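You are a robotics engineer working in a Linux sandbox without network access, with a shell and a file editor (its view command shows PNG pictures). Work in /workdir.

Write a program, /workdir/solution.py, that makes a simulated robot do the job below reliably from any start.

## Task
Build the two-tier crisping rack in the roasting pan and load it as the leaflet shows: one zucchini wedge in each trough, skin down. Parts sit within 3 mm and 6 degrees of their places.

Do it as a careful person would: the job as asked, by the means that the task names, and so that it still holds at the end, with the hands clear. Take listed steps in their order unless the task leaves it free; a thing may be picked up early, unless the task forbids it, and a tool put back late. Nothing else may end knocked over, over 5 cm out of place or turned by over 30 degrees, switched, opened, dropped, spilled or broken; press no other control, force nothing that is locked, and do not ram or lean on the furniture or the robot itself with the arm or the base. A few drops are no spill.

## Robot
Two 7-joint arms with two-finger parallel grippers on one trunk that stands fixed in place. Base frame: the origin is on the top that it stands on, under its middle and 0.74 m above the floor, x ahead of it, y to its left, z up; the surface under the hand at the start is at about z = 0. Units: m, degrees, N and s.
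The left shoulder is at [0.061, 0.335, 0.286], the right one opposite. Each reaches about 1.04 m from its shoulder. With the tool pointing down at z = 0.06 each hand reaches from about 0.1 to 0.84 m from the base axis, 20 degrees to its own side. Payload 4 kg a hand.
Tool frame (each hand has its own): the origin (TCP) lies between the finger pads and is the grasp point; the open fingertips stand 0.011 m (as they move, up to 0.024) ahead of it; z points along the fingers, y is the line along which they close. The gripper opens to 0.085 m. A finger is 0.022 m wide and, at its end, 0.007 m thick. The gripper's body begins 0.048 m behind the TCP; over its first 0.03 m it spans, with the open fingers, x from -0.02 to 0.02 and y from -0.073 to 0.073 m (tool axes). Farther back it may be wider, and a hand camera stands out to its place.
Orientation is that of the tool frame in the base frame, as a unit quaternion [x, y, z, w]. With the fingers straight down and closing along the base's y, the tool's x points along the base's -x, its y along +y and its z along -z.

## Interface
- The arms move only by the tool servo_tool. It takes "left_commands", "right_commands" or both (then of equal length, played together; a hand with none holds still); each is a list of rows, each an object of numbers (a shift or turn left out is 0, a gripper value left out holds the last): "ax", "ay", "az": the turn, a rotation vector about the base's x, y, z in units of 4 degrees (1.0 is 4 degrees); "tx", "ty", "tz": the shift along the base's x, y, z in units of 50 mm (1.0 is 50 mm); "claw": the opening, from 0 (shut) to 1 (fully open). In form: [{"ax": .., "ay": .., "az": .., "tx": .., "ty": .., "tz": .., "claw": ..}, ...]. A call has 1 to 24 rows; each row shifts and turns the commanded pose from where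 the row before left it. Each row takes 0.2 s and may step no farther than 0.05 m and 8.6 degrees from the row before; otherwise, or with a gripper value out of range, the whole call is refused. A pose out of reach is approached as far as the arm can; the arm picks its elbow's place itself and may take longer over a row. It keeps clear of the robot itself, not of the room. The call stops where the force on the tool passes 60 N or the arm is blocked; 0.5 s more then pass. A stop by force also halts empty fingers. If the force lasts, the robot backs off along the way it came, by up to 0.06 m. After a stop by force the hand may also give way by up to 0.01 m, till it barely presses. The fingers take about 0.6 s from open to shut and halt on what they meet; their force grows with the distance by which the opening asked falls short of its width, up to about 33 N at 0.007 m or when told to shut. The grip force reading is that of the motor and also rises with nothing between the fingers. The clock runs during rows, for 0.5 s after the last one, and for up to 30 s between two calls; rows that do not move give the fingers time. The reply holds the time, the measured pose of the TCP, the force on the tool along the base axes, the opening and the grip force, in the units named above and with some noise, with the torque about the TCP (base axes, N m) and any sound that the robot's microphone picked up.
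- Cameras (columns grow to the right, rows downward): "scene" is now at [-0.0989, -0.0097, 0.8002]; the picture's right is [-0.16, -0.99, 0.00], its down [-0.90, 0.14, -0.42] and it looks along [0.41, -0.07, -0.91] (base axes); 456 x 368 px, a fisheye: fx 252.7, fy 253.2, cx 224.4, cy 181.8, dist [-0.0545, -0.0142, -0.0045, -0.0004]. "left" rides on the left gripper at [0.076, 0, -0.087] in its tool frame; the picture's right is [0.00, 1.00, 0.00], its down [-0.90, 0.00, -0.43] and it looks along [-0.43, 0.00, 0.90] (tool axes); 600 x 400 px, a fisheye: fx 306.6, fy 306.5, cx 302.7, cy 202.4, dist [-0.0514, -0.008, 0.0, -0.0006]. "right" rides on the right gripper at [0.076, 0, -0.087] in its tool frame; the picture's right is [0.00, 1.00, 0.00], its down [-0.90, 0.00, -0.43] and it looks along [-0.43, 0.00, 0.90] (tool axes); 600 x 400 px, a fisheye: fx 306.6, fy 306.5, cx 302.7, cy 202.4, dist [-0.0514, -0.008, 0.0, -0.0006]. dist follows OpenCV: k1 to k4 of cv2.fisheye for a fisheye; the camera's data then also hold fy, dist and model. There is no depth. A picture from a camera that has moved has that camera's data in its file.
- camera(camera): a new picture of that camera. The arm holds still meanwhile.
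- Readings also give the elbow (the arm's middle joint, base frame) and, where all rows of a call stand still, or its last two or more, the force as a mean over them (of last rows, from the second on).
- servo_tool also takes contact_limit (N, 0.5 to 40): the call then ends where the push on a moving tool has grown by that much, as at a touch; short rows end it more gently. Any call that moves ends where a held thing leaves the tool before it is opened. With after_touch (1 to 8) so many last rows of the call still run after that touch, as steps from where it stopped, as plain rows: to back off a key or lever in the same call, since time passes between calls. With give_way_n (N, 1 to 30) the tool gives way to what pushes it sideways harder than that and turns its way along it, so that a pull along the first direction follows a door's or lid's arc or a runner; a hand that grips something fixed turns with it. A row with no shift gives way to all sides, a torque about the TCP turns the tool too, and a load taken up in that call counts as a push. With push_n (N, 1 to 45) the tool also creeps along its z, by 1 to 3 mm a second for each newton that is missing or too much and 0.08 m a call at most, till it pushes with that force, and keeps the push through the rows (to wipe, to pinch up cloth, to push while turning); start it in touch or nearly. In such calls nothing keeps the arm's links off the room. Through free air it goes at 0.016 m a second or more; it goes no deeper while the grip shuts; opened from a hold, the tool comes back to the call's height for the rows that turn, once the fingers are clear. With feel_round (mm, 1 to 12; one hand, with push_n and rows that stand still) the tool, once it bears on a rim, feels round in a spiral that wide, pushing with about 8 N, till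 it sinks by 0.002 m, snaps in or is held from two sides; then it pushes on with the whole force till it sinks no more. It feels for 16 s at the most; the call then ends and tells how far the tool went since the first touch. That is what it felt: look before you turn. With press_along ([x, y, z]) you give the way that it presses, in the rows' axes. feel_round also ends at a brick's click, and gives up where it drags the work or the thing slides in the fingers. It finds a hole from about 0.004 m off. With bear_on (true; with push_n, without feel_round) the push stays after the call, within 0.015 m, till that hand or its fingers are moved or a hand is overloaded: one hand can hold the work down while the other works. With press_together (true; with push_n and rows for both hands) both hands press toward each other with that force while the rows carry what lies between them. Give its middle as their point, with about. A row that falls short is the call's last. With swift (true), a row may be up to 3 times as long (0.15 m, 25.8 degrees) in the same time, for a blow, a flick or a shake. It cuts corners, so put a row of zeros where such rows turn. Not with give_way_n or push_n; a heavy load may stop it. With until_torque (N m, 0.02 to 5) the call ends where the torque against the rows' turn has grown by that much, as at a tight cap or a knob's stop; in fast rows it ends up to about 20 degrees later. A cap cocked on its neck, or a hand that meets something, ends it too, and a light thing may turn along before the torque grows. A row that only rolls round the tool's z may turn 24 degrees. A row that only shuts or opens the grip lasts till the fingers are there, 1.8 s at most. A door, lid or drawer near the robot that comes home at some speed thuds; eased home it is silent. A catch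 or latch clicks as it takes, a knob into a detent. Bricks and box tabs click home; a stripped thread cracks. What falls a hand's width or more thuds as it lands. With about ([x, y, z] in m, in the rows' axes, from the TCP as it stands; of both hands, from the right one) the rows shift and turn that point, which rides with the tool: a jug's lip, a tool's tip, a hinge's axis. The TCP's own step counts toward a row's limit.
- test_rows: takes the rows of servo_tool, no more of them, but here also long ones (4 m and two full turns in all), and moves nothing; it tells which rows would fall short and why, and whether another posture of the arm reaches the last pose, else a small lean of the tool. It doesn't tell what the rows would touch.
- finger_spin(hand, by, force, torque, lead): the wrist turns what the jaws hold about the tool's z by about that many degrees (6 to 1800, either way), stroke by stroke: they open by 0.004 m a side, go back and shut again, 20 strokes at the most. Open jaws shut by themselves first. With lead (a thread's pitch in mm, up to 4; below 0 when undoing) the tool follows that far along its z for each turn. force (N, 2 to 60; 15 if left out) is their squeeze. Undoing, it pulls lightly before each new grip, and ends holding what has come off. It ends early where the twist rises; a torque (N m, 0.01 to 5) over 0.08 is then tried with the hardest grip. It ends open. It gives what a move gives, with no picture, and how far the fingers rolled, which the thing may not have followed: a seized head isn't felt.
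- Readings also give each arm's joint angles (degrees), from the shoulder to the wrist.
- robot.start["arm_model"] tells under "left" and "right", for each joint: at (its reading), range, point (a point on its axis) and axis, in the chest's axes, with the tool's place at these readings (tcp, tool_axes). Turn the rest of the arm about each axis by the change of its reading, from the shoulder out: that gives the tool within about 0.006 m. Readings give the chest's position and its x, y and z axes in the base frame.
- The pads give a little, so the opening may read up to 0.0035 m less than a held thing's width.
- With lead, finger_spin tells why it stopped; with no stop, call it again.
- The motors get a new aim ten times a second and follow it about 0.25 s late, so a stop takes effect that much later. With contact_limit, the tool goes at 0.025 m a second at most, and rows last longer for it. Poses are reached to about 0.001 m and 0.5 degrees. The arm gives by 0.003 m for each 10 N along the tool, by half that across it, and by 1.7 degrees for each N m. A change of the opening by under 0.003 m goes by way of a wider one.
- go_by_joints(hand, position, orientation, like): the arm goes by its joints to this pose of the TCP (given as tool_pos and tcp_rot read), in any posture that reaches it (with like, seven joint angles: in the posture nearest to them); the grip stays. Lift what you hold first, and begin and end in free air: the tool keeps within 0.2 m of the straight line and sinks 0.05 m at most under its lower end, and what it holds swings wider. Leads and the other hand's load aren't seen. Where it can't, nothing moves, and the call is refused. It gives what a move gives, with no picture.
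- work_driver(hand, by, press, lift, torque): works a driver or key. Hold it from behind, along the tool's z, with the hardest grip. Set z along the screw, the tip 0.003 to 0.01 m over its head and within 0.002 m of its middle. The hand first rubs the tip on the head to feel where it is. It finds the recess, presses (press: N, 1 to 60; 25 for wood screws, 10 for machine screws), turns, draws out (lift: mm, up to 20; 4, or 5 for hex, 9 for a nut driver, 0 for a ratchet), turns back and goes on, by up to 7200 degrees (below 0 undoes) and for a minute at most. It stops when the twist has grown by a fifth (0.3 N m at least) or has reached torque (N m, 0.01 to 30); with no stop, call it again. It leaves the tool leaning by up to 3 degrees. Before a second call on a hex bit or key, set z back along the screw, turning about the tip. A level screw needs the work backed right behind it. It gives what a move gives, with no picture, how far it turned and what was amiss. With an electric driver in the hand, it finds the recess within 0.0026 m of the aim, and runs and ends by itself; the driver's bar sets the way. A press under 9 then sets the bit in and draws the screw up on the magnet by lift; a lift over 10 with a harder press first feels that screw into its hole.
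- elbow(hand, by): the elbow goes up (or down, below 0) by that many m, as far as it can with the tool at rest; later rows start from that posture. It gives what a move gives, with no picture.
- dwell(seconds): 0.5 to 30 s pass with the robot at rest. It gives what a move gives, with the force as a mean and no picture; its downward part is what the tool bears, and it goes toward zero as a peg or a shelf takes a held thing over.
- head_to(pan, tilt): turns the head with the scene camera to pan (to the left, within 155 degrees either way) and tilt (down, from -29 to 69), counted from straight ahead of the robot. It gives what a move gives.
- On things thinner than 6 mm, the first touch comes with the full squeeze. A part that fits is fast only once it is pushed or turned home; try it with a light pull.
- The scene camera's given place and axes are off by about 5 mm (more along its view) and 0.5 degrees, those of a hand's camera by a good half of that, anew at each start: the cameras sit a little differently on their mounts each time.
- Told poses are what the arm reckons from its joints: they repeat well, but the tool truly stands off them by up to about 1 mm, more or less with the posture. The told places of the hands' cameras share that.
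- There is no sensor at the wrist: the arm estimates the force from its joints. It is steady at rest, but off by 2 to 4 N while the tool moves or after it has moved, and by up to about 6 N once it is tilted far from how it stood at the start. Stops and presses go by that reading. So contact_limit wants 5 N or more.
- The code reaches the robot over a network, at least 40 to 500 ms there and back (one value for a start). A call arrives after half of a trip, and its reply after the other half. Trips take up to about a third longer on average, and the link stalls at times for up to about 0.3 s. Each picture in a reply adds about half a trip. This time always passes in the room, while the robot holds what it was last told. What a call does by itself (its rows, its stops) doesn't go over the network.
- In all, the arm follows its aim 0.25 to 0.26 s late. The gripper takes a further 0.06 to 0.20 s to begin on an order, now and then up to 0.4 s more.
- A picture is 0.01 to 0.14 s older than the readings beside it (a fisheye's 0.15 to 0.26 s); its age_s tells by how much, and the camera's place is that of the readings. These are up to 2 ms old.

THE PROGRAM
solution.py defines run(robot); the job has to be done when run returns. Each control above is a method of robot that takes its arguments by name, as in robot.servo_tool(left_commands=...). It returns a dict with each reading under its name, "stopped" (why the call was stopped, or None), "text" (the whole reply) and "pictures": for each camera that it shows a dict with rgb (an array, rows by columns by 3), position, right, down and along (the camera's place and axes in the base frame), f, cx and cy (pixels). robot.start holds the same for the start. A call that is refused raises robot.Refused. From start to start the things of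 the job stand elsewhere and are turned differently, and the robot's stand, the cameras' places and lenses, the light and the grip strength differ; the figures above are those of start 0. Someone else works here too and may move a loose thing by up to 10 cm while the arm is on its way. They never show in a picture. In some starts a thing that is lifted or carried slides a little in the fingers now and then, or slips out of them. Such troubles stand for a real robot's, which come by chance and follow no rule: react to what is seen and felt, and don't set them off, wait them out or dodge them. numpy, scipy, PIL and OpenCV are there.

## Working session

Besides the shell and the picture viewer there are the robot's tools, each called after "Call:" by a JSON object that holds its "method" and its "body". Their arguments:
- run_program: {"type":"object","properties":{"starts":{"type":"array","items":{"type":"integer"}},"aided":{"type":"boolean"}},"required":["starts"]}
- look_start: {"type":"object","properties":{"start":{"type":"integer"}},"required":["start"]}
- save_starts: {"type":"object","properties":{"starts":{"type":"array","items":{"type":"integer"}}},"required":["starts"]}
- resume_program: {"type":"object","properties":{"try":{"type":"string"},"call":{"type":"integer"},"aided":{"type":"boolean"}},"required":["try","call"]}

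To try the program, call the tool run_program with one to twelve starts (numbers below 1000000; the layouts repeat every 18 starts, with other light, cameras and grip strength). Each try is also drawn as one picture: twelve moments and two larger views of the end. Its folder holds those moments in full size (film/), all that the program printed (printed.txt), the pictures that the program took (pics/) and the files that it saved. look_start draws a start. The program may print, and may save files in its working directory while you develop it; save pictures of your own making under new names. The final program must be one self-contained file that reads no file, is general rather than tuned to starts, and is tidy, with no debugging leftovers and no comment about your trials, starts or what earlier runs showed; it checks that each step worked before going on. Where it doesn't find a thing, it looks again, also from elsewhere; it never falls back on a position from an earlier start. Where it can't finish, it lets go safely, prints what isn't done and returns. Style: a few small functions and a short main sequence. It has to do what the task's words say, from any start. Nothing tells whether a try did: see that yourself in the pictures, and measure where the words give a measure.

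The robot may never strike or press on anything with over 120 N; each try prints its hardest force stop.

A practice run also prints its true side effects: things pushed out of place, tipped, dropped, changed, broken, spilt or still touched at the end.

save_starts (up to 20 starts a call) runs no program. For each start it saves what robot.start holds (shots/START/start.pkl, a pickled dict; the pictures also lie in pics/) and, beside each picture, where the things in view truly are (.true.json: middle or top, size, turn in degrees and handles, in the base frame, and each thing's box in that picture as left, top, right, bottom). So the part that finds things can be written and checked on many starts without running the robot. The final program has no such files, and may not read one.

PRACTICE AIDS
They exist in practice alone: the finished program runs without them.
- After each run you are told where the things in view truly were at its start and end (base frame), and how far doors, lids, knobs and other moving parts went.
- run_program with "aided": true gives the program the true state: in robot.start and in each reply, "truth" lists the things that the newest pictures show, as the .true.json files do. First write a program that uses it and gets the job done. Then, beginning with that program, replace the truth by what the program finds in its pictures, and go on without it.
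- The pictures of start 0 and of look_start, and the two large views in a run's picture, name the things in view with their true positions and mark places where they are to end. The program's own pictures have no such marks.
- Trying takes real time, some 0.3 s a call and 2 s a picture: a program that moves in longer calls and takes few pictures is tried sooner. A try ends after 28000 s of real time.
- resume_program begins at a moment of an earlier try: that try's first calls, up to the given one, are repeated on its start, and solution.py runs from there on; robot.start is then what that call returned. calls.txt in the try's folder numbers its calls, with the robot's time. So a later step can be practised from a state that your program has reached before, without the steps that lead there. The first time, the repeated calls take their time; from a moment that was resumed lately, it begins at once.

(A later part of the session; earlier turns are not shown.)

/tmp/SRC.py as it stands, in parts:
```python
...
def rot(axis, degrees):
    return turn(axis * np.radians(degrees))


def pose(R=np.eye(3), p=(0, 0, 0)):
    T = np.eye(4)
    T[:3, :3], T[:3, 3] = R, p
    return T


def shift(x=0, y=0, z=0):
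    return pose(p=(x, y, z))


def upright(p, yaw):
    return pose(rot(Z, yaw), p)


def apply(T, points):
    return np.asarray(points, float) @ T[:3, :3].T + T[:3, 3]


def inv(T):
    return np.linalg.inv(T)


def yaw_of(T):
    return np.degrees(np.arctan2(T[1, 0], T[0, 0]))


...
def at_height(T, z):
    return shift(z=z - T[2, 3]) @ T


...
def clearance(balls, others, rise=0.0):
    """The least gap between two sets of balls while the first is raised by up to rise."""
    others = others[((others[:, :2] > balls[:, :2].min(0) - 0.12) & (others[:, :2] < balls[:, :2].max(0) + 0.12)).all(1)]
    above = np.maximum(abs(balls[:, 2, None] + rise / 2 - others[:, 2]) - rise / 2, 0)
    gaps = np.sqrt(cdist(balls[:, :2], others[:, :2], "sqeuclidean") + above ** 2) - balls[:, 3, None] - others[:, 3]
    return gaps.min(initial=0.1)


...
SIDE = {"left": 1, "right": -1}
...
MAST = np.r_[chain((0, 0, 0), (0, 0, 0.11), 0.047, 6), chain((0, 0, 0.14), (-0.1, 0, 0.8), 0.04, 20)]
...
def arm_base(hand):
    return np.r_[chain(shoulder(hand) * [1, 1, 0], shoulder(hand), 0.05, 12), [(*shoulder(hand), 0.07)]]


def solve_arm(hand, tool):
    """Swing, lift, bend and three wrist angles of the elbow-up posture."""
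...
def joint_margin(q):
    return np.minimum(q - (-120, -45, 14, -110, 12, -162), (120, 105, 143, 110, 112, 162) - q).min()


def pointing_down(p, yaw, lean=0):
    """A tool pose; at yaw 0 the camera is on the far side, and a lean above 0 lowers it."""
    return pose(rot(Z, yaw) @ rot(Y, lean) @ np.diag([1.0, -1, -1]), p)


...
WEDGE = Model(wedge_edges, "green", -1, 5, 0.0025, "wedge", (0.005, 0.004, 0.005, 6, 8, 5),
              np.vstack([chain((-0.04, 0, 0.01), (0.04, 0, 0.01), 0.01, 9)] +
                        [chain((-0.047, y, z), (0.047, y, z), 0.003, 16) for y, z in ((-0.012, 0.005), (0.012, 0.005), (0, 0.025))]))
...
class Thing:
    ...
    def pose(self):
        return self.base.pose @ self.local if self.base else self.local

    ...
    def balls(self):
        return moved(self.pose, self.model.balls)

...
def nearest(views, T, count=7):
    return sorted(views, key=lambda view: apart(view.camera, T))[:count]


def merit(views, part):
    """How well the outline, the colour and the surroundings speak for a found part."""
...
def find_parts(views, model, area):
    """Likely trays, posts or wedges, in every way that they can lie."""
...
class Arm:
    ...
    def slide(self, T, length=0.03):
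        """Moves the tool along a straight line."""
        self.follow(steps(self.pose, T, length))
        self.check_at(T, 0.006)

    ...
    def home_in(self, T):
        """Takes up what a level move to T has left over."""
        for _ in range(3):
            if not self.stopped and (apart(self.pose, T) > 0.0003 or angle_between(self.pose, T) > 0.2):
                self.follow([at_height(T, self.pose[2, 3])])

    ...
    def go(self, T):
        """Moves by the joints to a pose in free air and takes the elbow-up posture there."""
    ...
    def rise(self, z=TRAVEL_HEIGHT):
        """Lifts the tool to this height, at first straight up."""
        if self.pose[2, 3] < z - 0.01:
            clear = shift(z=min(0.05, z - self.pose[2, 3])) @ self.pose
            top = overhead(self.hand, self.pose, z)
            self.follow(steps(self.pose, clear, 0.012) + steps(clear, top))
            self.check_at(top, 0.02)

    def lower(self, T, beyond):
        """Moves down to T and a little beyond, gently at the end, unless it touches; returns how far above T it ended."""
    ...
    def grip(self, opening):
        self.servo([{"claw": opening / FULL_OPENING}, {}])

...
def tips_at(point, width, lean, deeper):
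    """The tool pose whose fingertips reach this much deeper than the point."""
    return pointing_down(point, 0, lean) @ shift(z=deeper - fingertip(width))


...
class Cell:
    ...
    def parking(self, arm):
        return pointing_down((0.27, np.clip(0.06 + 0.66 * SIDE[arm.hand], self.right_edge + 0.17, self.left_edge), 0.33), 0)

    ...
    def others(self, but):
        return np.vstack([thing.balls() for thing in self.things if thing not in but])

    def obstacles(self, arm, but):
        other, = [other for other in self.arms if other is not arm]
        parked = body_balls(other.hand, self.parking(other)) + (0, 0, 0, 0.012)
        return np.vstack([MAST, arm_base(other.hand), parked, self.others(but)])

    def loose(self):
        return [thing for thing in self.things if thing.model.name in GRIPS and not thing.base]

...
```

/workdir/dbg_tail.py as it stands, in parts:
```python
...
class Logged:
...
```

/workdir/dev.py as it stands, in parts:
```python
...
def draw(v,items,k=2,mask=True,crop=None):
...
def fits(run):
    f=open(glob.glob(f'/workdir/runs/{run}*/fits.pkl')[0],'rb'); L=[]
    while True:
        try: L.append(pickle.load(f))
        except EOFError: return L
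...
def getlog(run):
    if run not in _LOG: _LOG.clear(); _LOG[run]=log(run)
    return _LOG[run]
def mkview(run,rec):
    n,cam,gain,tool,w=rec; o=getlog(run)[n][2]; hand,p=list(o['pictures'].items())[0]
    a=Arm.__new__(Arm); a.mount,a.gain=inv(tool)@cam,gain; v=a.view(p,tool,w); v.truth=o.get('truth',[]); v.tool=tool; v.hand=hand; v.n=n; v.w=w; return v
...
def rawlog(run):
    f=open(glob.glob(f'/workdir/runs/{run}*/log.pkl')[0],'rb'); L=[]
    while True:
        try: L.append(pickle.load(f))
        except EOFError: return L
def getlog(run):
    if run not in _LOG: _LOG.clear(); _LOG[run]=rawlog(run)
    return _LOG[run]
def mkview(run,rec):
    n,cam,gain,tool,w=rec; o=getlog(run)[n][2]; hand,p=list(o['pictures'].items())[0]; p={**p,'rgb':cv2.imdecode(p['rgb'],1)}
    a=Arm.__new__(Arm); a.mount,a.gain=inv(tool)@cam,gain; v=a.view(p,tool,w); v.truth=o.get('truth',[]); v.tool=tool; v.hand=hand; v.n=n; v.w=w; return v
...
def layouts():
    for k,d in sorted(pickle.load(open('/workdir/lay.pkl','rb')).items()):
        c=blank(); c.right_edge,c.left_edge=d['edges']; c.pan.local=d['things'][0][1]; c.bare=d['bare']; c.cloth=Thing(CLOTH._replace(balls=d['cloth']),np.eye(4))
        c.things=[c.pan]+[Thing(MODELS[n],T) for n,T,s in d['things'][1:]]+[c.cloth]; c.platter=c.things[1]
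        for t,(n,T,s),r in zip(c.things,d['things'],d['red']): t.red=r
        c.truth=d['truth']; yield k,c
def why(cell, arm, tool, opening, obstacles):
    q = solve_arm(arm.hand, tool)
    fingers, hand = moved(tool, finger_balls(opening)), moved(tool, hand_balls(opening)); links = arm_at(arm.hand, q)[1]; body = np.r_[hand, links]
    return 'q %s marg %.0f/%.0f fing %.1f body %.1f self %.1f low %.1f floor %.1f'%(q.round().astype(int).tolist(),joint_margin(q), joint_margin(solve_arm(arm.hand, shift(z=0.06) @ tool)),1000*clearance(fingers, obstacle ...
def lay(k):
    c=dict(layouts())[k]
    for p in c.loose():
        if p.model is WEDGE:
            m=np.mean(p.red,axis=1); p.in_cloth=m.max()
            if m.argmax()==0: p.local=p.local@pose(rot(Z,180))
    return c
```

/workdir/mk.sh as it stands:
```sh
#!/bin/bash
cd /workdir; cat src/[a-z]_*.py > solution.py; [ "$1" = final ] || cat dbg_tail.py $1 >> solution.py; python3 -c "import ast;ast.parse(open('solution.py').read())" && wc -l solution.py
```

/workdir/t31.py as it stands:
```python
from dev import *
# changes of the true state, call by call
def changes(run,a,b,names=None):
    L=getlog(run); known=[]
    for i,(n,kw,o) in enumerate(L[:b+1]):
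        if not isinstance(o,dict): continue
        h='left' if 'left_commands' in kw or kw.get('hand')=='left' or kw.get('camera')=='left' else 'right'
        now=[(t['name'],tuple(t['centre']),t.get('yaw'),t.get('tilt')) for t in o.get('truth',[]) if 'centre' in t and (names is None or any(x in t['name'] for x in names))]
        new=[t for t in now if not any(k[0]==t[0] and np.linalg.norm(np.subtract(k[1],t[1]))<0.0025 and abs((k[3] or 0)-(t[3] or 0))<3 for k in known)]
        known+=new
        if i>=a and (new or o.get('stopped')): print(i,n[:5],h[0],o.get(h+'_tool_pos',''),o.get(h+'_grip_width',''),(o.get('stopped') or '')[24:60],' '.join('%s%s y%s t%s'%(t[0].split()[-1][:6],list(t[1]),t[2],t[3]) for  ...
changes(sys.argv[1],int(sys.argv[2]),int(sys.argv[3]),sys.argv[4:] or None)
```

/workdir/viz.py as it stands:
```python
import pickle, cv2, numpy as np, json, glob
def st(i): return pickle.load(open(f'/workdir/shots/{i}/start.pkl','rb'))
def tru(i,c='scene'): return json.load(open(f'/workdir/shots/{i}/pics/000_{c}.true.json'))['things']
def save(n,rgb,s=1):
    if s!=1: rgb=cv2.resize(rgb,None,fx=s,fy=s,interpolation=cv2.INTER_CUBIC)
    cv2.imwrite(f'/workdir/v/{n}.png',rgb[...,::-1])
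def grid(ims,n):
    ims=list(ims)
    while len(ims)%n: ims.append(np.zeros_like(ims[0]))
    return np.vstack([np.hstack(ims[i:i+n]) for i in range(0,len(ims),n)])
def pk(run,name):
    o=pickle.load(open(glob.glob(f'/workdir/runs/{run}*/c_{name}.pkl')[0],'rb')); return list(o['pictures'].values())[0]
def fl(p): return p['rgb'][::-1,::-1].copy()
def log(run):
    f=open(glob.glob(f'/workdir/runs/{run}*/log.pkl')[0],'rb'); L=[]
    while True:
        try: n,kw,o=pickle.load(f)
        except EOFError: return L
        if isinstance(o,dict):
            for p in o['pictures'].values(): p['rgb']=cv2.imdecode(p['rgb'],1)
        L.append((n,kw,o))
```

```bash
cd /workdir && python3 - <<'E'
from dev import *
L=getlog('041')
last={}
for i,(n,kw,o) in enumerate(L):
    if not isinstance(o,dict): continue
    for t in o.get('truth',[]):
        if 'platter' in t['name'] or 'shirt' in t['name']:
            c=np.array(t.get('centre') or t.get('middle'))
            if t['name'] not in last or np.linalg.norm(c-last[t['name']])>0.004:
                last[t['name']]=c; print(i,n,t['name'],c,t.get('yaw'))
for i in range(584,604):
    n,kw,o=L[i]; print(i,n,{k:(len(v) if isinstance(v,list) and k.endswith('commands') else v) for k,v in kw.items() if k not in('like','orientation')},o.get('left_tool_pos'),o.get('right_tool_pos'),o.get('left_contact_force'),o.get('stopped'))
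E
python3 t31.py 041 860 1080 wedge | cut -c1-250
```

```text
0 start draining platter [0.32  0.575 0.008] -90.0
5 go_by_joints orange t-shirt [0.281 0.836 0.032] None
236 servo_tool orange t-shirt [0.279 0.822 0.034] None
237 servo_tool orange t-shirt [0.278 0.795 0.029] None
238 servo_tool orange t-shirt [0.278 0.769 0.028] None
593 servo_tool orange t-shirt [0.28  0.885 0.022] None
597 go_by_joints draining platter [0.317 0.71  0.008] -93.0
584 servo_tool {'right_commands': 2} [0.2698, 0.7195, 0.3296] [0.2874, 0.5812, 0.031] [-0.9, 1.4, 1.0] None
585 servo_tool {'left_commands': 2} [0.2698, 0.7195, 0.3295] [0.2874, 0.5812, 0.0311] [-0.3, 1.4, 1.4] None
586 go_by_joints {'hand': 'left', 'position': [0.28848621238883787, 0.663010535729885, 0.23]} [0.2886, 0.6628, 0.23] [0.2874, 0.5812, 0.0311] [-0.9, 0.5, 1.0] None
587 servo_tool {'left_commands': 5} [0.2881, 0.6627, 0.1058] [0.2874, 0.5812, 0.0312] [-0.1, 0.6, 0.7] None
588 servo_tool {'left_commands': 20, 'contact_limit': 10} [0.2896, 0.6631, 0.039] [0.2877, 0.5813, 0.0302] [-0.9, -1.6, 5.1] stopped in row 20 (left hand): the force on the tool changed by as much as was asked; the commanded pose now lies on the row's line, as far along as the tool got
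589 servo_tool {'left_commands': 8, 'push_n': 12, 'bear_on': True} [0.2893, 0.6634, 0.0353] [0.2873, 0.5813, 0.0302] [0.4, -0.3, 9.4] None
590 servo_tool {'right_commands': 7} [0.2893, 0.6629, 0.0345] [0.2869, 0.5701, 0.0451] [0.4, -2.1, 11.6] None
591 servo_tool {'right_commands': 16} [0.2897, 0.6616, 0.0317] [0.284, 0.5276, 0.0595] [-0.4, -4.0, 10.7] None
592 servo_tool {'right_commands': 17} [0.2899, 0.6633, 0.0312] [0.2845, 0.49, 0.0936] [-0.7, -2.2, 12.6] None
593 servo_tool {'left_commands': 20, 'contact_limit': 15} [0.2904, 0.8067, 0.0358] [0.2845, 0.4902, 0.0936] [0.9, -1.9, 3.0] None
594 servo_tool {'left_commands': 10} [0.2908, 0.8081, 0.0829] [0.2845, 0.4901, 0.0936] [-2.0, 0.5, 0.9] stopped in row 6 (left hand): the held thing left the tool; the commanded pose is now the measured one
595 servo_tool {'left_commands': 7} [0.2894, 0.8055, 0.1544] [0.2846, 0.4901, 0.0934] [0.5, 0.9, -0.8] None
596 servo_tool {'left_commands': 6} [0.2896, 0.8062, 0.2298] [0.2847, 0.4901, 0.0933] [-0.5, 0.0, 0.0] None
597 go_by_joints {'hand': 'left', 'position': [0.27, 0.72, 0.33]} [0.2702, 0.7202, 0.3299] [0.2846, 0.4901, 0.0934] [-0.4, 0.5, 0.6] None
598 servo_tool {'right_commands': 6} [0.2702, 0.7203, 0.3298] [0.2841, 0.4901, 0.1659] [-0.2, 0.8, 0.5] None
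599 servo_tool {'right_commands': 12} [0.2702, 0.7203, 0.3297] [0.1997, 0.3775, 0.1659] [-0.4, 0.5, 0.7] None
600 servo_tool {'right_commands': 3} [0.2702, 0.7203, 0.3298] [0.1764, 0.4001, 0.091] [-0.6, 0.7, 0.6] None
601 servo_tool {'right_commands': 11, 'contact_limit': 6} [0.2702, 0.7203, 0.3298] [0.1767, 0.399, 0.0383] [-1.0, 0.4, 0.6] None
602 servo_tool {'right_commands': 7, 'contact_limit': 6} [0.2702, 0.7203, 0.3298] [0.1762, 0.3996, 0.0276] [-1.2, 0.3, 1.0] None
603 servo_tool {'right_commands': 2} [0.2702, 0.7203, 0.3298] [0.1762, 0.3995, 0.0275] [-1.0, 0.8, 1.2] None
875 servo l [0.4439, 0.8638, 0.1579] 0.0304  wedge[0.441, 0.861, 0.148] y-56.0 t1
876 servo l [0.4655, 0.8253, 0.1579] 0.026 and): the held thing left the tool;  wedge[0.435, 0.877, 0.008] y119.0 t123
962 servo l [0.1554, 0.5892, 0.0249] 0.0364 and): the force on the tool changed  
964 servo l [0.1552, 0.5897, 0.1606] 0.0304  wedge[0.153, 0.586, 0.15] y159.0 t0
965 servo l [0.2621, 0.4494, 0.1598] 0.026 hand): the held thing left the tool; wedge[0.246, 0.497, 0.008] y-68.0 t123
1059 servo l [0.1319, 0.4763, 0.161] 0.0304  wedge[0.149, 0.446, 0.149] y-150.0 t1
1060 servo l [0.2814, 0.4053, 0.1586] 0.0304  wedge[0.248, 0.396, 0.148] y106.0 t1
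1061 servo l [0.3064, 0.3742, 0.1594] 0.0304  wedge[0.271, 0.374, 0.149] y89.0 t2
1064 servo l [0.3389, 0.3715, 0.1426] 0.0304  wedge[0.304, 0.372, 0.131] y89.0 t1
1067 servo l [0.3391, 0.3716, 0.1389] 0.0304  wedge[0.304, 0.372, 0.127] y89.0 t0
1068 servo l [0.3385, 0.3722, 0.1102] 0.0304  wedge[0.303, 0.373, 0.099] y89.0 t0
1069 servo l [0.34, 0.3719, 0.1046] 0.0304  wedge[0.305, 0.372, 0.093] y89.0 t1
1070 servo l [0.34, 0.3714, 0.1051] 0.0335  wedge[0.304, 0.375, 0.087] y89.0 t0
```

```bash
cd /workdir && for r in runs/0[1-4]*; do if [ -f $r/notes.txt ]; then n=$(grep -c "PICK" $r/notes.txt); d=$(grep "TROUBLE" $r/notes.txt | grep -c "left the tool\|slipped\|slid too"); echo -n "$(basename $r):$n/$d  "; fi; done; echo; grep -B1 -h "left the tool\|slipped" /dev/null; for r in runs/0[1-4]*; do [ -f $r/notes.txt ] && awk -v r=$(basename $r) '/PICK/{p=$4" "$5" "$12" "$13" "$14" "$15" "$16} /TROUBLE.*(left the tool|slipped|slid too)/{print r, $1, p, $4,$5,$6,$7,$8,$9,$10,$11,$12,$13,$14}' $r/notes.txt; done
```

```text
010_start0:0/0  011_start0:0/0  012_start0:0/0  013_start0:16/1  013_start1:14/1  013_start2:20/0  013_start3:9/2  013_start4:18/0  013_start5:16/2  013_start6:15/0  013_start7:20/0  019_start0:0/0  019_start10:0/0  019_start13:0/0  019_start5:0/0  020_start10:0/0  020_start13:0/0  020_start5:0/0  021_start10:0/0  022_start5:0/0  023_start5:0/0  024_start5:0/0  025_start5:0/0  026_start5:0/0  027_start10:0/0  027_start5:0/0  028_start10:0/0  028_start5:0/0  029_start0:0/0  029_start13:0/0  029_start5:0/0  030_start11:15/1  030_start12:15/0  030_start13:15/1  030_start14:20/2  030_start8:16/2  030_start9:14/0  031_start11:0/0  031_start7:0/0  031_start9:0/0  032_start13:0/0  033_start13:0/0  034_start13:0/0  035_start13:0/0  036_start13:0/0  037_start10:0/0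  037_start11:0/0  038_start10:11/1  038_start11:14/0  039_start10:17/1  039_start15:15/0  039_start16:14/0  039_start17:14/0  039_start7:19/0  039_start9:14/0  040_start10:0/0  041_start10:10/2  
013_start0 591 wedge left 58 lean 7 off 10 the wedge slipped in the fingers     
013_start1 589 wedge left 4 lean 7 off 10 the left hand did not get there: stopped in row 3
013_start3 349 post left -90 lean 0 off 0 the post slipped in the fingers     
013_start3 1018 post right 90 lean 0 off 0 the post slipped in the fingers     
013_start5 648 wedge left 101 lean 7 off 20 the wedge slipped in the fingers     
013_start5 649 wedge left 101 lean 7 off 20 the left hand did not get there: stopped in row 21
030_start11 254 wedge left 170 lean 0 off 0 the wedge slipped in the fingers     
030_start13 194 wedge right 89 lean 7 off 10 the right hand did not get there: stopped in row 8
030_start14 388 post left -60 lean 0 off 0 the left hand did not get there: stopped in row 8
030_start14 910 wedge right 94 lean 14 off -31 the right hand did not get there: stopped in row 4
030_start8 197 wedge left -78 lean 7 off 20 the wedge has slid too far in the fingers  
030_start8 387 wedge left -79 lean 7 off 20 the wedge has slid too far in the fingers  
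038_start10 999 post right 30 lean 30 off -7 the post slipped in the fingers     
039_start10 628 wedge left 68 lean 7 off -10 the wedge slipped in the fingers     
041_start10 876 wedge left 35 lean 7 off 0 the left hand did not get there: stopped in row 5
041_start10 965 wedge left 70 lean 7 off 0 the left hand did not get there: stopped in row 15
```

```bash
cd /workdir && cat > t77.py <<'E'
from dev import *
for r in ['013_start0','013_start1','013_start5','030_start11','030_start13','030_start14','030_start8','039_start10','038_start10','013_start3']:
    L=rawlog(r); seen=set(); out=[]
    for i,(n,kw,o) in enumerate(L):
        if not isinstance(o,dict): continue
        if 'left the tool' in (o.get('stopped') or ''): out.append('%d:LEFT z%.2f'%(i,o[('left' if 'left_commands' in kw else 'right')+'_tool_pos'][2]))
        for t in o.get('truth',[]):
            if 'wedge' in t['name'] and (t.get('tilt') or 0)>40:
                k=tuple(np.round(t['centre'],2))
                if k not in seen: seen.add(k); out.append('%d:%s t%s'%(i,t['centre'],t['tilt']))
    print(r,out[:10]); del L
E
time python3 t77.py; ls x*.py e_*.py; grep -n "on_side\|tilt_of" src/*.py | cut -c1-160
```

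```text
013_start0 ['591:[0.325, 0.356, 0.136] t44', '796:[0.271, -0.163, 0.139] t62', '799:[0.311, -0.166, 0.126] t63', '802:[0.308, -0.165, 0.122] t63', '803:[0.308, -0.164, 0.095] t63', '804:[0.308, -0.163, 0.092] t63', '806:[0.307, -0.164, 0.109] t41', '831:[0.312, -0.166, 0.109] t41']
013_start1 ['589:LEFT z0.05']
013_start5 ['649:LEFT z0.16']
030_start11 []
030_start13 ['194:LEFT z0.16']
030_start14 ['388:LEFT z0.13', '910:LEFT z0.05']
030_start8 []
039_start10 ['624:LEFT z0.06']
038_start10 []
013_start3 []
e_1.py
e_2.py
e_3.py
x1.py
x10.py
x11.py
x12.py
x2.py
x4.py
x5.py
x6.py
x7.py
x8.py
x9.py
xrel.py
src/a_geom.py:53:def tilt_of(T):
src/e_scene.py:79:        return part.share * (green > 0.4) - 0.15 * (tilt_of(part.pose) > 35)
src/e_scene.py:114:    on_side = pose(rot(X, 90 + WEDGE_HALF_ANGLE)) @ shift(z=-WEDGE_RADIUS)
src/e_scene.py:116:            find(views, WEDGE, area, resting((0.002, 0.016, 0.076), 10, 360, shift(y=-0.0145) @ on_side), 16))
src/g_plan.py:71:        return upright(T[:3, 3], 0) if tilt_of(T) < 30 else levelled(T @ pose(rot(Y, -90))) @ pose(rot(Y, 90))
src/g_plan.py:102:            0.3 * (q[5] / 160) ** 2 + 0.3 * (tilt_of(tool) / 45) ** 2)
src/g_plan.py:201:                options.append(Draw(pull_cost + pin_cost + 0.01 / gap + (tilt_of(pin) / 20) ** 2, arm, part, grasp, helper, pin))
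src/h_cell.py:44:        return max(*np.hypot(x, y) / 0.003, *z / 0.006, (tilt_of(off) if self.model is POST else angle_between(np.eye(4), off)) / 6)
real	0m1.863s
user	0m1.366s
sys	0m0.675s
```

```bash
cd /workdir && cat > t78.py <<'E'
from dev import *
for k,c in layouts():
    for p in c.loose():
        if p.model is WEDGE and p.pose[2,3]<0.004:
            g=clearance(p.balls(),c.others([p]))
            if g>0.045: print(k,p.pose[:3,3].round(3),round(yaw_of(p.pose)),round(g,3))
E
python3 t78.py; cat x12.py | head -50
```

```text
1 [0.105 0.075 0.002] 20 0.07
5 [ 0.119  0.123 -0.   ] -49 0.08
7 [0.118 0.218 0.002] -65 0.063
9 [ 0.112  0.062 -0.002] -91 0.077
13 [ 0.138  0.067 -0.002] -92 0.055
17 [ 0.101 -0.105 -0.002] -42 0.088
def run(robot):
    tr=lambda o:[(t['centre'],t['yaw'],t['tilt']) for t in o.get('truth',[]) if t['name'] in('trough tray','zucchini wedge') and abs(t['centre'][0]-0.305)<0.01 and abs(t['centre'][1]+0.05)<0.03]
    print(tr(robot.start), robot.start['t'])
    for w in WS:
        o=robot.servo_tool(right_commands=w)
        print(o['t'],o['right_tool_pos'],o['right_grip_width'],o['right_grasp_force'],o['right_contact_force'],tr(o))
C=lambda w,**k:dict(claw=w/0.085,**k)
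WS=[[C(0.0338),{}],[{},{}],[dict(tz=0.1)]*4,[dict(tz=0.2)]*5]
WS=[[C(0.0296),{}],[C(0.0296),{}],[C(0.0304),{}],[dict(tz=0.1)]*4]
WS=[[dict(ty=0.02)]]*5+[[dict(ty=-0.1)]]+[[C(0.035),{}],[C(0.039),{}],[dict(tz=0.1)]*4]
WS=[[C(0.0375),{}],[dict(tz=0.1)]*4]
WS=[[dict(tz=0.08)],[C(0.0338),{}],[dict(tz=0.1)]*4]
```

```bash
cd /workdir && cat > t79.py <<'E'
from dev import *
for k,c in layouts():
    O=c.others([]); B=c.bare[c.bare[:,2]>0.03]
    O=np.r_[O,MAST,arm_base('left'),arm_base('right')]
    d=(cdist(B[:,:2],O[:,:2])-O[:,3]).min(1); d=np.minimum(d,B[:,2]); j=d.argsort()[::-1]
    out=[]
    for i in j:
        if all(np.hypot(*(B[i,:2]-o[:2]))>0.2 for o in out): out.append(np.r_[B[i,:2],d[i]])
        if len(out)==3: break
    print(k,np.round(c.pan.pose[:2,3],2),[o.round(2).tolist() for o in out])
c=lay(9)
for p in c.things: print(p.model.name,p.pose[:3,3].round(3),round(yaw_of(p.pose)))
E
python3 t79.py
```

```text
0 [ 0.31 -0.13] [[0.14, -0.03, 0.09], [0.13, -0.65, 0.08], [0.48, 0.44, 0.08]]
1 [ 0.33 -0.03] [[0.17, -0.02, 0.09], [0.12, 0.5, 0.09], [0.48, 0.53, 0.09]]
2 [ 0.28 -0.22] [[0.49, 0.32, 0.1], [0.13, -0.75, 0.08], [0.11, 0.18, 0.08]]
3 [0.31 0.07] [[0.13, 0.08, 0.1], [0.13, 0.57, 0.1], [0.5, 0.6, 0.07]]
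4 [0.31 0.27] [[0.48, 0.82, 0.09], [0.12, 0.81, 0.08], [0.1, -0.19, 0.07]]
5 [ 0.32 -0.02] [[0.48, 0.52, 0.09], [0.15, -0.01, 0.09], [0.12, 0.51, 0.08]]
6 [ 0.31 -0.12] [[0.13, -0.06, 0.09], [0.48, 0.41, 0.09], [0.12, -0.65, 0.09]]
7 [0.29 0.07] [[0.13, 0.56, 0.1], [0.49, 0.61, 0.09], [0.13, 0.07, 0.09]]
8 [0.32 0.27] [[0.13, 0.77, 0.1], [0.49, 0.78, 0.1], [0.13, 0.18, 0.09]]
9 [ 0.33 -0.03] [[0.14, -0.08, 0.09], [0.13, 0.47, 0.09], [0.48, 0.52, 0.09]]
10 [0.3  0.28] [[0.52, 0.73, 0.08], [0.12, 0.82, 0.08], [0.12, 0.46, 0.07]]
11 [0.32 0.22] [[0.13, 0.71, 0.09], [0.49, 0.73, 0.09], [0.17, 0.23, 0.07]]
12 [0.28 0.07] [[0.48, 0.63, 0.09], [0.12, 0.6, 0.08], [0.11, 0.13, 0.08]]
13 [ 0.3  -0.03] [[0.13, 0.48, 0.09], [0.12, -0.56, 0.09], [0.49, 0.52, 0.09]]
14 [0.31 0.18] [[0.13, 0.17, 0.1], [0.12, 0.69, 0.09], [0.52, 0.64, 0.08]]
15 [ 0.31 -0.23] [[0.49, 0.32, 0.1], [0.15, -0.21, 0.08], [0.12, -0.76, 0.08]]
16 [0.28 0.12] [[0.13, 0.61, 0.1], [0.51, 0.61, 0.08], [0.44, 0.05, 0.08]]
17 [ 0.31 -0.13] [[0.49, 0.38, 0.1], [0.16, -0.02, 0.08], [0.16, -0.22, 0.07]]
roasting pan [ 0.335 -0.032  0.   ] 3
platter [0.32  0.266 0.002] 0
leaflet [ 0.517 -0.019  0.   ] -1
tray [ 0.279 -0.35   0.013] 0
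tray [ 0.416 -0.35   0.012] 0
wedge [0.49  0.318 0.007] -157
wedge [0.26  0.32  0.013] 139
wedge [ 0.409  0.434 -0.002] 136
wedge [ 0.142  0.238 -0.001] -101
wedge [ 0.112  0.062 -0.002] 89
wedge [0.318 0.199 0.012] 134
wedge [0.269 0.437 0.002] 107
wedge [ 0.475  0.209 -0.003] 95
post [ 0.206 -0.17   0.037] 0
post [ 0.139 -0.185  0.036] 0
post [0.165 0.188 0.048] 0
cloth [0. 0. 0.] 0
```

Call:
{"method": "look_start", "body": {"start": 9}}

```text
t: 0.0
left_tool_pos: [0.4365, 0.1458, 0.313]
left_tcp_rot: [-0.001, 1.0, -0.001, 0.0]
left_contact_force: [0.0, 0.0, 0.0]
left_ft_torque: [0.0, 0.0, 0.0]
left_grip_width: 0.0852
left_grasp_force: 0.0
left_joint angles: [-4.0, 20.4, -42.6, 86.1, 13.9, 78.8, 140.5]
left_elbow: [0.2021, 0.3471, 0.682]
right_tool_pos: [0.4737, -0.2673, 0.3267]
right_tcp_rot: [0.0, 1.0, 0.002, -0.001]
right_contact_force: [0.0, 0.0, 0.0]
right_ft_torque: [0.0, 0.0, 0.0]
right_grip_width: 0.0852
right_grasp_force: 0.0
right_joint angles: [-36.9, 34.2, -79.1, 83.6, 33.3, 89.1, 139.4]
right_elbow: [0.2391, -0.4771, 0.6369]
chest position: [-0.0002, 0.0001, 0.2858]
chest axes: [[1.0, 0.0004, 0.0], [-0.0004, 1.0, 0.0], [0.0, 0.0, 1.0]]
head pan, tilt: [-20.5, 43.8]
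pictures: runs/042_start9/pics/000_scene.png, runs/042_start9/pics/000_right.png, runs/042_start9/pics/000_left.png
```

View /workdir/runs/042_start9/pics/000_scene.png

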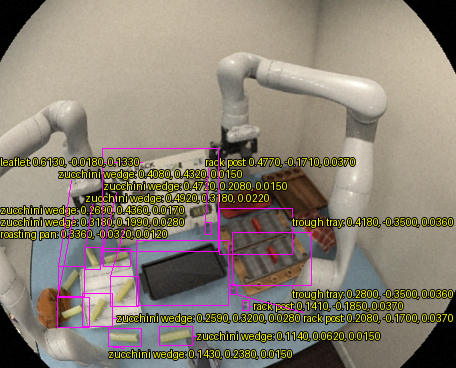

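```bash
cd /workdir && cat > x13.py <<'E'

def run(robot):
    global _R
    _R = Logged(robot); arm = Arm(_R, 'left')
    def w(tag='', near=(0.16, -0.02)):
        o = _R.dwell(seconds=1.0); ts = [t for t in o.get('truth', []) if 'wedge' in t['name']]
        t = min(ts, key=lambda t: np.hypot(*(np.array(t['centre'][:2]) - near)))
        print(tag, t['centre'], t['yaw'], t['tilt'], 'open %.4f' % o['left_grip_width'], o['left_grasp_force'], o['left_contact_force'], o['left_tool_pos']); return np.array(t['centre']), t['yaw'], t['tilt']
    def tips(p, yaw, opening, roll=0): return upright(p, yaw) @ pose(rot(X, roll)) @ tips_at((0, 0, 0), opening, 0, 0)
    def to(T, z=0.1):
        arm.rise(z); arm.slide(at_height(T, z))
    arm.go(pointing_down((0.12, 0.062, 0.2), 90)); c, yaw, _ = w('start', (0.114, 0.062))
    arm.grip(0.036); T = tips(c * [1, 1, 0], 90, 0.031); to(T); arm.lower(T, 0); arm.grip(0.0262)
    T = tips((0.17, 0.02, 0), 0, 0.031); to(T); arm.lower(T, 0); arm.grip(0.036); arm.rise(0.1); c, yaw, tilt = w('moved')
    def knock():
        c, yaw, tilt = w()
        if tilt > 60: return c, (yaw + 90) % 180 - 90
        arm.grip(0); yaw = (yaw + 90) % 180 - 90; F = upright(c * [1, 1, 0], yaw)
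        T = F @ tips((0, 0.022, 0.021), 0, 0); to(T); arm.slide(T)
        arm.slide(F @ tips((0, -0.012, 0.019), 0, 0), 0.002); w('half'); arm.slide(F @ tips((0, -0.03, 0.014), 0, 0), 0.002); arm.rise(0.1)
        c, yaw, tilt = w('knocked'); return c, (yaw + 90) % 180 - 90
    c, yaw = knock(); A = upright(c * [1, 1, 0], yaw) @ shift(y=-0.0123)
    # push over
    arm.grip(0); T = A @ tips((0, -0.004, 0.0225), 0, 0); to(T); arm.slide(T); arm.home_in(T)
    for a in (50, 65, 80, 95, 110, 125):
        arm.slide(A @ tips((0, 0.029 - 0.029 * np.cos(np.radians(a)) - 0.007, 0.029 * np.sin(np.radians(a))), 0, 0), 0.002); w('push %d' % a)
    arm.rise(0.1); w('pushed')
    for roll0, z0, roll1 in ((0, 0.001, -55), (12, 0.001, -55)):
        c, yaw = knock(); A = upright(c * [1, 1, 0], yaw) @ shift(y=-0.0123)
        arm.grip(0.038); T = A @ tips((0, 0.0145, z0 + 0.022 * np.sin(np.radians(roll0))), 0, 0.029, roll0); to(T); arm.lower(T, 0); arm.grip(0.022); w('gripped')
        arm.slide(shift(z=0.02) @ arm.pose, 0.004); w('lifted')
        B = shift(z=0.02) @ A @ shift(y=0.029)
        arm.slide(B @ pose(rot(X, roll1 - roll0)) @ inv(B) @ arm.pose, 0.004); w('rolled')
        arm.lower(shift(z=-0.016) @ arm.pose, 0); w('lowered'); arm.grip(0.04); w('opened')
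        arm.slide(arm.pose @ shift(z=-0.05), 0.004); arm.rise(0.12); arm.slide(pointing_down(arm.pose[:3, 3], 0)); w('back')
E
./mk.sh x13.py
```

```text
1729 solution.py
```

Call:
{"method": "run_program", "body": {"starts": [9], "aided": true}}

```text
start 9: the program crashed; ended at 52 s after 18 calls; force stops 0; side effects: ck wedge3 is still touched; picture: runs/043_start9/film.png
truly, at the start (base frame, m): roasting pan middle [0.336, -0.032, 0.012], turned -87.0 degrees; trough tray middle [0.28, -0.35, 0.036], turned -90.0 degrees; zucchini wedge middle [0.259, 0.32, 0.028], turned -131.0 degrees; zucchini wedge middle [0.143, 0.238, 0.015], turned 169.0 degrees; zucchini wedge middle [0.318, 0.199, 0.028], turned 43.0 degrees; zucchini wedge middle [0.114, 0.062, 0.015], turned -1.0 degrees; trough tray middle [0.418, -0.35, 0.036], turned -90.0 degrees; zucchini wedge middle [0.269, 0.436, 0.017], turned 17.0 degrees; zucchini wedge middle [0.492, 0.318, 0.022], turned -67.0 degrees; zucchini wedge middle [0.472, 0.208, 0.015], turned 6.0 degrees; zucchini wedge middle [0.408, 0.432, 0.015], turned -134.0 degrees; rack post middle [0.485, -0.133, 0.037], turned -10.0 degrees; rack post middle [0.477, -0.171, 0.037], turned 9.0 degrees; rack post middle [0.141, -0.185, 0.037], turned 64.0 degrees; rack post middle [0.208, -0.17, 0.037], turned 151.0 degrees; leaflet middle [0.613, -0.018, 0.133], turned -91.0 degrees
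truly, at the end (base frame, m): roasting pan middle [0.336, -0.032, 0.012], turned -87.0 degrees; trough tray middle [0.28, -0.35, 0.036], turned -90.0 degrees; zucchini wedge middle [0.259, 0.32, 0.028], turned -131.0 degrees; zucchini wedge middle [0.143, 0.238, 0.015], turned 169.0 degrees; zucchini wedge middle [0.318, 0.199, 0.028], turned 43.0 degrees; zucchini wedge middle [0.169, 0.02, 0.014], turned -91.0 degrees; trough tray middle [0.418, -0.35, 0.036], turned -90.0 degrees; zucchini wedge middle [0.269, 0.436, 0.017], turned 17.0 degrees; zucchini wedge middle [0.492, 0.318, 0.022], turned -67.0 degrees; zucchini wedge middle [0.472, 0.208, 0.015], turned 6.0 degrees; zucchini wedge middle [0.408, 0.432, 0.015], turned -134.0 degrees; rack post middle [0.485, -0.133, 0.037], turned -10.0 degrees; rack post middle [0.477, -0.171, 0.037], turned 9.0 degrees; rack post middle [0.141, -0.185, 0.037], turned 64.0 degrees; rack post middle [0.208, -0.17, 0.037], turned 151.0 degrees; draining platter middle [0.319, 0.267, 0.008], turned -90.0 degrees
start [0.114, 0.062, 0.015] -1.0 0 open 0.0852 0.0 [-0.5, 0.1, 0.6] [0.1196, 0.0618, 0.2001]
moved [0.169, 0.02, 0.015] -91.0 0 open 0.0360 0.1 [-0.6, -0.8, -0.1] [0.1704, 0.0201, 0.1001]
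 [0.169, 0.02, 0.015] -91.0 0 open 0.0360 0.2 [-0.1, -1.0, -0.6] [0.1704, 0.0201, 0.1001]
Traceback (most recent call last):
  File "solution.py", line 1716, in run
    c, yaw = knock(); A = upright(c * [1, 1, 0], yaw) @ shift(y=-0.0123)
             ~~~~~^^
  File "solution.py", line 1713, in knock
    T = F @ tips((0, 0.022, 0.021), 0, 0); to(T); arm.slide(T)
                                                  ~~~~~~~~~^^^
  File "solution.py", line 739, in slide
    self.check_at(T, 0.006)
    ~~~~~~~~~~~~~^^^^^^^^^^
  File "solution.py", line 734, in check_at
    raise Trouble(f"the {self.hand} hand did not get there: {self.stopped or 'it fell short'}")
<run_path>.Trouble: the left hand did not get there: it fell short
```

```bash
cd /workdir && sed -i 's/(yaw + 90) % 180 - 90/yaw % 180 - 90/g' x13.py && ./mk.sh x13.py
```

```text
1729 solution.py
```

Call:
{"method": "run_program", "body": {"starts": [9], "aided": true}}

```text
start 9: the program crashed; ended at 125 s after 61 calls; force stops 0; side effects: ck wedge3 is still touched; picture: runs/044_start9/film.png
truly, at the start (base frame, m): roasting pan middle [0.336, -0.032, 0.012], turned -87.0 degrees; trough tray middle [0.28, -0.35, 0.036], turned -90.0 degrees; zucchini wedge middle [0.259, 0.32, 0.028], turned -131.0 degrees; zucchini wedge middle [0.143, 0.238, 0.015], turned 169.0 degrees; zucchini wedge middle [0.318, 0.199, 0.028], turned 43.0 degrees; zucchini wedge middle [0.114, 0.062, 0.015], turned -1.0 degrees; trough tray middle [0.418, -0.35, 0.036], turned -90.0 degrees; zucchini wedge middle [0.269, 0.436, 0.017], turned 17.0 degrees; zucchini wedge middle [0.492, 0.318, 0.022], turned -67.0 degrees; zucchini wedge middle [0.472, 0.208, 0.015], turned 6.0 degrees; zucchini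 wedge middle [0.408, 0.432, 0.015], turned -134.0 degrees; rack post middle [0.485, -0.133, 0.037], turned -10.0 degrees; rack post middle [0.477, -0.171, 0.037], turned 9.0 degrees; rack post middle [0.141, -0.185, 0.037], turned 64.0 degrees; rack post middle [0.208, -0.17, 0.037], turned 151.0 degrees; leaflet middle [0.613, -0.018, 0.133], turned -91.0 degrees
truly, at the end (base frame, m): roasting pan middle [0.336, -0.032, 0.012], turned -87.0 degrees; trough tray middle [0.28, -0.35, 0.036], turned -90.0 degrees; zucchini wedge middle [0.259, 0.32, 0.028], turned -131.0 degrees; zucchini wedge middle [0.143, 0.238, 0.015], turned 169.0 degrees; zucchini wedge middle [0.318, 0.199, 0.028], turned 43.0 degrees; zucchini wedge middle [0.166, -0.061, 0.037], turned -93.0 degrees; trough tray middle [0.418, -0.35, 0.036], turned -90.0 degrees; zucchini wedge middle [0.269, 0.436, 0.017], turned 17.0 degrees; zucchini wedge middle [0.492, 0.318, 0.022], turned -67.0 degrees; zucchini wedge middle [0.472, 0.208, 0.015], turned 6.0 degrees; zucchini wedge middle [0.408, 0.432, 0.015], turned -134.0 degrees; rack post middle [0.485, -0.133, 0.037], turned -10.0 degrees; rack post middle [0.477, -0.171, 0.037], turned 9.0 degrees; rack post middle [0.141, -0.185, 0.037], turned 64.0 degrees; rack post middle [0.208, -0.17, 0.037], turned 151.0 degrees; rack board middle [0.33, -0.35, 0.013], turned -90.0 degrees
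start [0.114, 0.062, 0.015] -1.0 0 open 0.0852 0.0 [-0.5, 0.1, 0.6] [0.1196, 0.0618, 0.2001]
moved [0.169, 0.02, 0.015] -91.0 0 open 0.0360 0.1 [-0.6, -0.8, -0.1] [0.1704, 0.0201, 0.1001]
 [0.169, 0.02, 0.015] -91.0 0 open 0.0360 0.2 [-0.1, -1.0, -0.6] [0.1704, 0.0201, 0.1001]
half [0.169, -0.004, 0.015] -95.0 9 open 0.0000 20.5 [-0.6, -0.7, -0.1] [0.1696, 0.0085, 0.0432]
knocked [0.168, -0.025, 0.015] -91.0 0 open 0.0000 20.7 [-1.1, -0.5, -1.1] [0.1683, -0.0093, 0.0999]
push 50 [0.168, -0.025, 0.015] -91.0 0 open 0.0000 20.8 [-0.5, -0.4, -0.4] [0.1682, -0.0343, 0.0472]
push 65 [0.168, -0.022, 0.015] -91.0 11 open 0.0000 20.1 [0.6, -0.7, -0.3] [0.1679, -0.0276, 0.0498]
push 80 [0.168, -0.02, 0.016] -91.0 20 open 0.0000 20.2 [-0.6, 0.3, -0.4] [0.1682, -0.0206, 0.0524]
push 95 [0.168, -0.025, 0.015] -91.0 0 open 0.0000 20.3 [0.1, -0.4, -0.4] [0.1679, -0.0122, 0.0527]
push 110 [0.168, -0.025, 0.015] -91.0 0 open 0.0000 20.6 [-0.3, -1.0, -0.3] [0.1679, -0.0057, 0.0514]
push 125 [0.168, -0.025, 0.015] -91.0 0 open 0.0000 20.4 [-0.5, 0.0, -0.7] [0.1684, 0.0006, 0.0487]
pushed [0.168, -0.025, 0.015] -91.0 0 open 0.0000 20.2 [0.3, -0.4, -0.1] [0.1683, 0.0008, 0.0999]
 [0.168, -0.025, 0.015] -91.0 0 open 0.0000 20.0 [0.4, -0.2, 0.2] [0.1683, 0.0008, 0.0999]
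half [0.167, -0.046, 0.016] -91.0 22 open 0.0000 19.9 [0.9, 1.4, 5.1] [0.167, -0.0369, 0.0457]
knocked [0.166, -0.073, 0.015] -93.0 0 open 0.0000 20.4 [1.0, 0.1, -0.3] [0.1664, -0.055, 0.0993]
gripped [0.166, -0.071, 0.015] -93.0 1 open 0.0300 26.2 [-0.1, 0.8, 1.2] [0.1661, -0.0711, 0.0255]
lifted [0.166, -0.07, 0.034] -93.0 1 open 0.0300 25.1 [0.4, -0.4, -1.2] [0.166, -0.0705, 0.0446]
Traceback (most recent call last):
  File "solution.py", line 1727, in run
    arm.slide(B @ pose(rot(X, roll1 - roll0)) @ inv(B) @ arm.pose, 0.004); w('rolled')
    ~~~~~~~~~^^^^^^^^^^^^^^^^^^^^^^^^^^^^^^^^^^^^^^^^^^^^^^^^^^^^^^^^^^^^
  File "solution.py", line 739, in slide
    self.check_at(T, 0.006)
    ~~~~~~~~~~~~~^^^^^^^^^^
  File "solution.py", line 734, in check_at
    raise Trouble(f"the {self.hand} hand did not get there: {self.stopped or 'it fell short'}")
<run_path>.Trouble: the left hand did not get there: it fell short
```

```bash
cd /workdir && cat > t80.py <<'E'
from dev import *
c=lay(9); c.parking=lambda arm:Cell.parking(c,arm)
def tips(p, yaw, opening, roll=0): return upright(p, yaw) @ pose(rot(X, roll)) @ tips_at((0, 0, 0), opening, 0, 0)
w=[p for p in c.loose() if abs(p.pose[0,3]-0.112)<0.01]
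for arm in c.arms:
  O=c.obstacles(arm,w)
  for yaw in range(-180,180,30):
    for roll in (-90,90):
        T=tips((0.16,0.0,0.085),yaw,0.031,roll); q=solve_arm(arm.hand,T)
        if joint_margin(q)>5: print(arm.hand,yaw,roll,why(c,arm,T,0.04,O))
print()
for arm in c.arms:
  for x in (0.33,0.38):
    for yaw in (0,180):
        T=upright((x,0,0.25),0)@pose(rot(X,-61*SIDE[arm.hand]))@upright((0,0,0),yaw)@tips_at((0,0,0),0.031,0,0); print(arm.hand,x,yaw,why(c,arm,T,0.04,c.others([])))
E
python3 t80.py
```

```text
left -60 -90 q [-23, 74, 103, -53, 92, 88] marg 20/18 fing 66.1 body 0.0 self 100.0 low -5.0 floor 51.7
left -30 -90 q [-9, 79, 128, -71, 81, 116] marg 15/9 fing 75.3 body 2.0 self 100.0 low -5.0 floor 51.7
left 120 90 q [-23, 74, 103, -53, 92, -92] marg 20/18 fing 66.1 body 0.0 self 100.0 low -5.0 floor 51.7
left 150 90 q [-9, 79, 128, -71, 81, -64] marg 15/9 fing 75.3 body 2.0 self 100.0 low -5.0 floor 51.7
right -150 -90 q [9, 79, 128, 71, 81, 64] marg 15/9 fing 77.9 body -15.0 self 100.0 low -5.0 floor 51.7
right -120 -90 q [23, 74, 103, 53, 92, 92] marg 20/18 fing 67.4 body 4.3 self 100.0 low -5.0 floor 51.7
right 30 90 q [9, 79, 128, 71, 81, -116] marg 15/9 fing 77.9 body -1.4 self 100.0 low -5.0 floor 51.7
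right 60 90 q [23, 74, 103, 53, 92, -88] marg 20/18 fing 67.4 body 4.3 self 100.0 low -5.0 floor 51.7

left 0.33 0 q [-8, 17, 135, -82, 61, 58] marg 8/14 fing 100.0 body 100.0 self 100.0 low 207.8 floor 226.6
left 0.33 180 q [-8, 17, 135, -82, 61, -122] marg 8/14 fing 100.0 body 100.0 self 100.0 low 207.8 floor 226.6
left 0.38 0 q [-7, 22, 126, -79, 62, 53] marg 17/22 fing 100.0 body 100.0 self 100.0 low 207.8 floor 226.6
left 0.38 180 q [-7, 22, 126, -79, 62, -127] marg 17/22 fing 100.0 body 100.0 self 100.0 low 207.8 floor 226.6
right 0.33 0 q [8, 17, 135, 82, 61, -58] marg 8/14 fing 100.0 body 100.0 self 100.0 low 207.8 floor 226.6
right 0.33 180 q [8, 17, 135, 82, 61, 122] marg 8/14 fing 100.0 body 100.0 self 100.0 low 207.8 floor 226.6
right 0.38 0 q [7, 22, 126, 79, 62, -53] marg 17/22 fing 100.0 body 100.0 self 100.0 low 207.8 floor 226.6
right 0.38 180 q [7, 22, 126, 79, 62, 127] marg 17/22 fing 100.0 body 100.0 self 100.0 low 207.8 floor 226.6
```

```bash
cd /workdir && python3 - <<'E'
from dev import *
L=getlog('041')
for i in (876,965): print([t for t in L[i][2]['truth'] if 'wedge' in t['name'] and t['tilt']>90])
for f in fits('041'):
    if f['name']=='survey' and f['n']>1000:
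        print(f['n'],[(apply(T,Z*0.0145).round(4).tolist(),round(yaw_of(T)),round(float(np.degrees(np.arccos(T[2,2])))),T[:3,2].round(2).tolist()) for n,T,b in f['things'] if n=='wedge' and T[2,2]<0.8])
E
```

```text
[{'name': 'zucchini wedge', 'centre': [0.435, 0.877, 0.008], 'size': [0.031, 0.1, 0.029], 'yaw': 119.0, 'tilt': 123, 'foot_top_z': [-0.013, 0.029]}]
[{'name': 'zucchini wedge', 'centre': [0.246, 0.497, 0.008], 'size': [0.031, 0.1, 0.029], 'yaw': -68.0, 'tilt': 123, 'foot_top_z': [-0.013, 0.029]}, {'name': 'zucchini wedge', 'centre': [0.435, 0.877, 0.008], 'size': [0.031, 0.1, 0.029], 'yaw': 119.0, 'tilt': 123, 'foot_top_z': [-0.013, 0.029]}]
1037 []
1128 []
1234 []
1314 []
1376 []
```

```bash
cd /workdir && cat > t81.py <<'E'
from dev import *
sv=[f for f in fits('041') if f['name']=='survey' and f['n']==1128][0]
V=[mkview('041',r) for r in sv['views']]
area=[(0.03,sv['edges'][0]+0.02),(0.6,sv['edges'][1]-0.02)]
t=time.time(); P=find_parts(V,WEDGE,area); print(time.time()-t)
ims=[]
for c in ((0.435,0.877,0.008),(0.246,0.497,0.008)):
    near=[p for p in P if np.linalg.norm(apply(p.pose,Z*0.0145)-c)<0.03]
    for p in near: print(c,apply(p.pose,Z*0.0145).round(4),round(yaw_of(p.pose)),round(np.degrees(np.arccos(p.pose[2,2]))),'%.2f'%p.share,'%.2f'%merit(V,p))
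    for v in nearest(V,shift(*c),3): ims.append(draw(v,[(WEDGE,p.pose) for p in sorted(near,key=lambda p:-p.share)[:1]],k=2,mask=False,crop=(c,75)))
save('a',grid(ims,3))
E
python3 t81.py
```

```text
2.865556478500366
(0.435, 0.877, 0.008) [0.442  0.8726 0.0165] 29 4 0.14 0.00
(0.435, 0.877, 0.008) [0.4395 0.8718 0.0177] -153 117 0.15 -0.15
```

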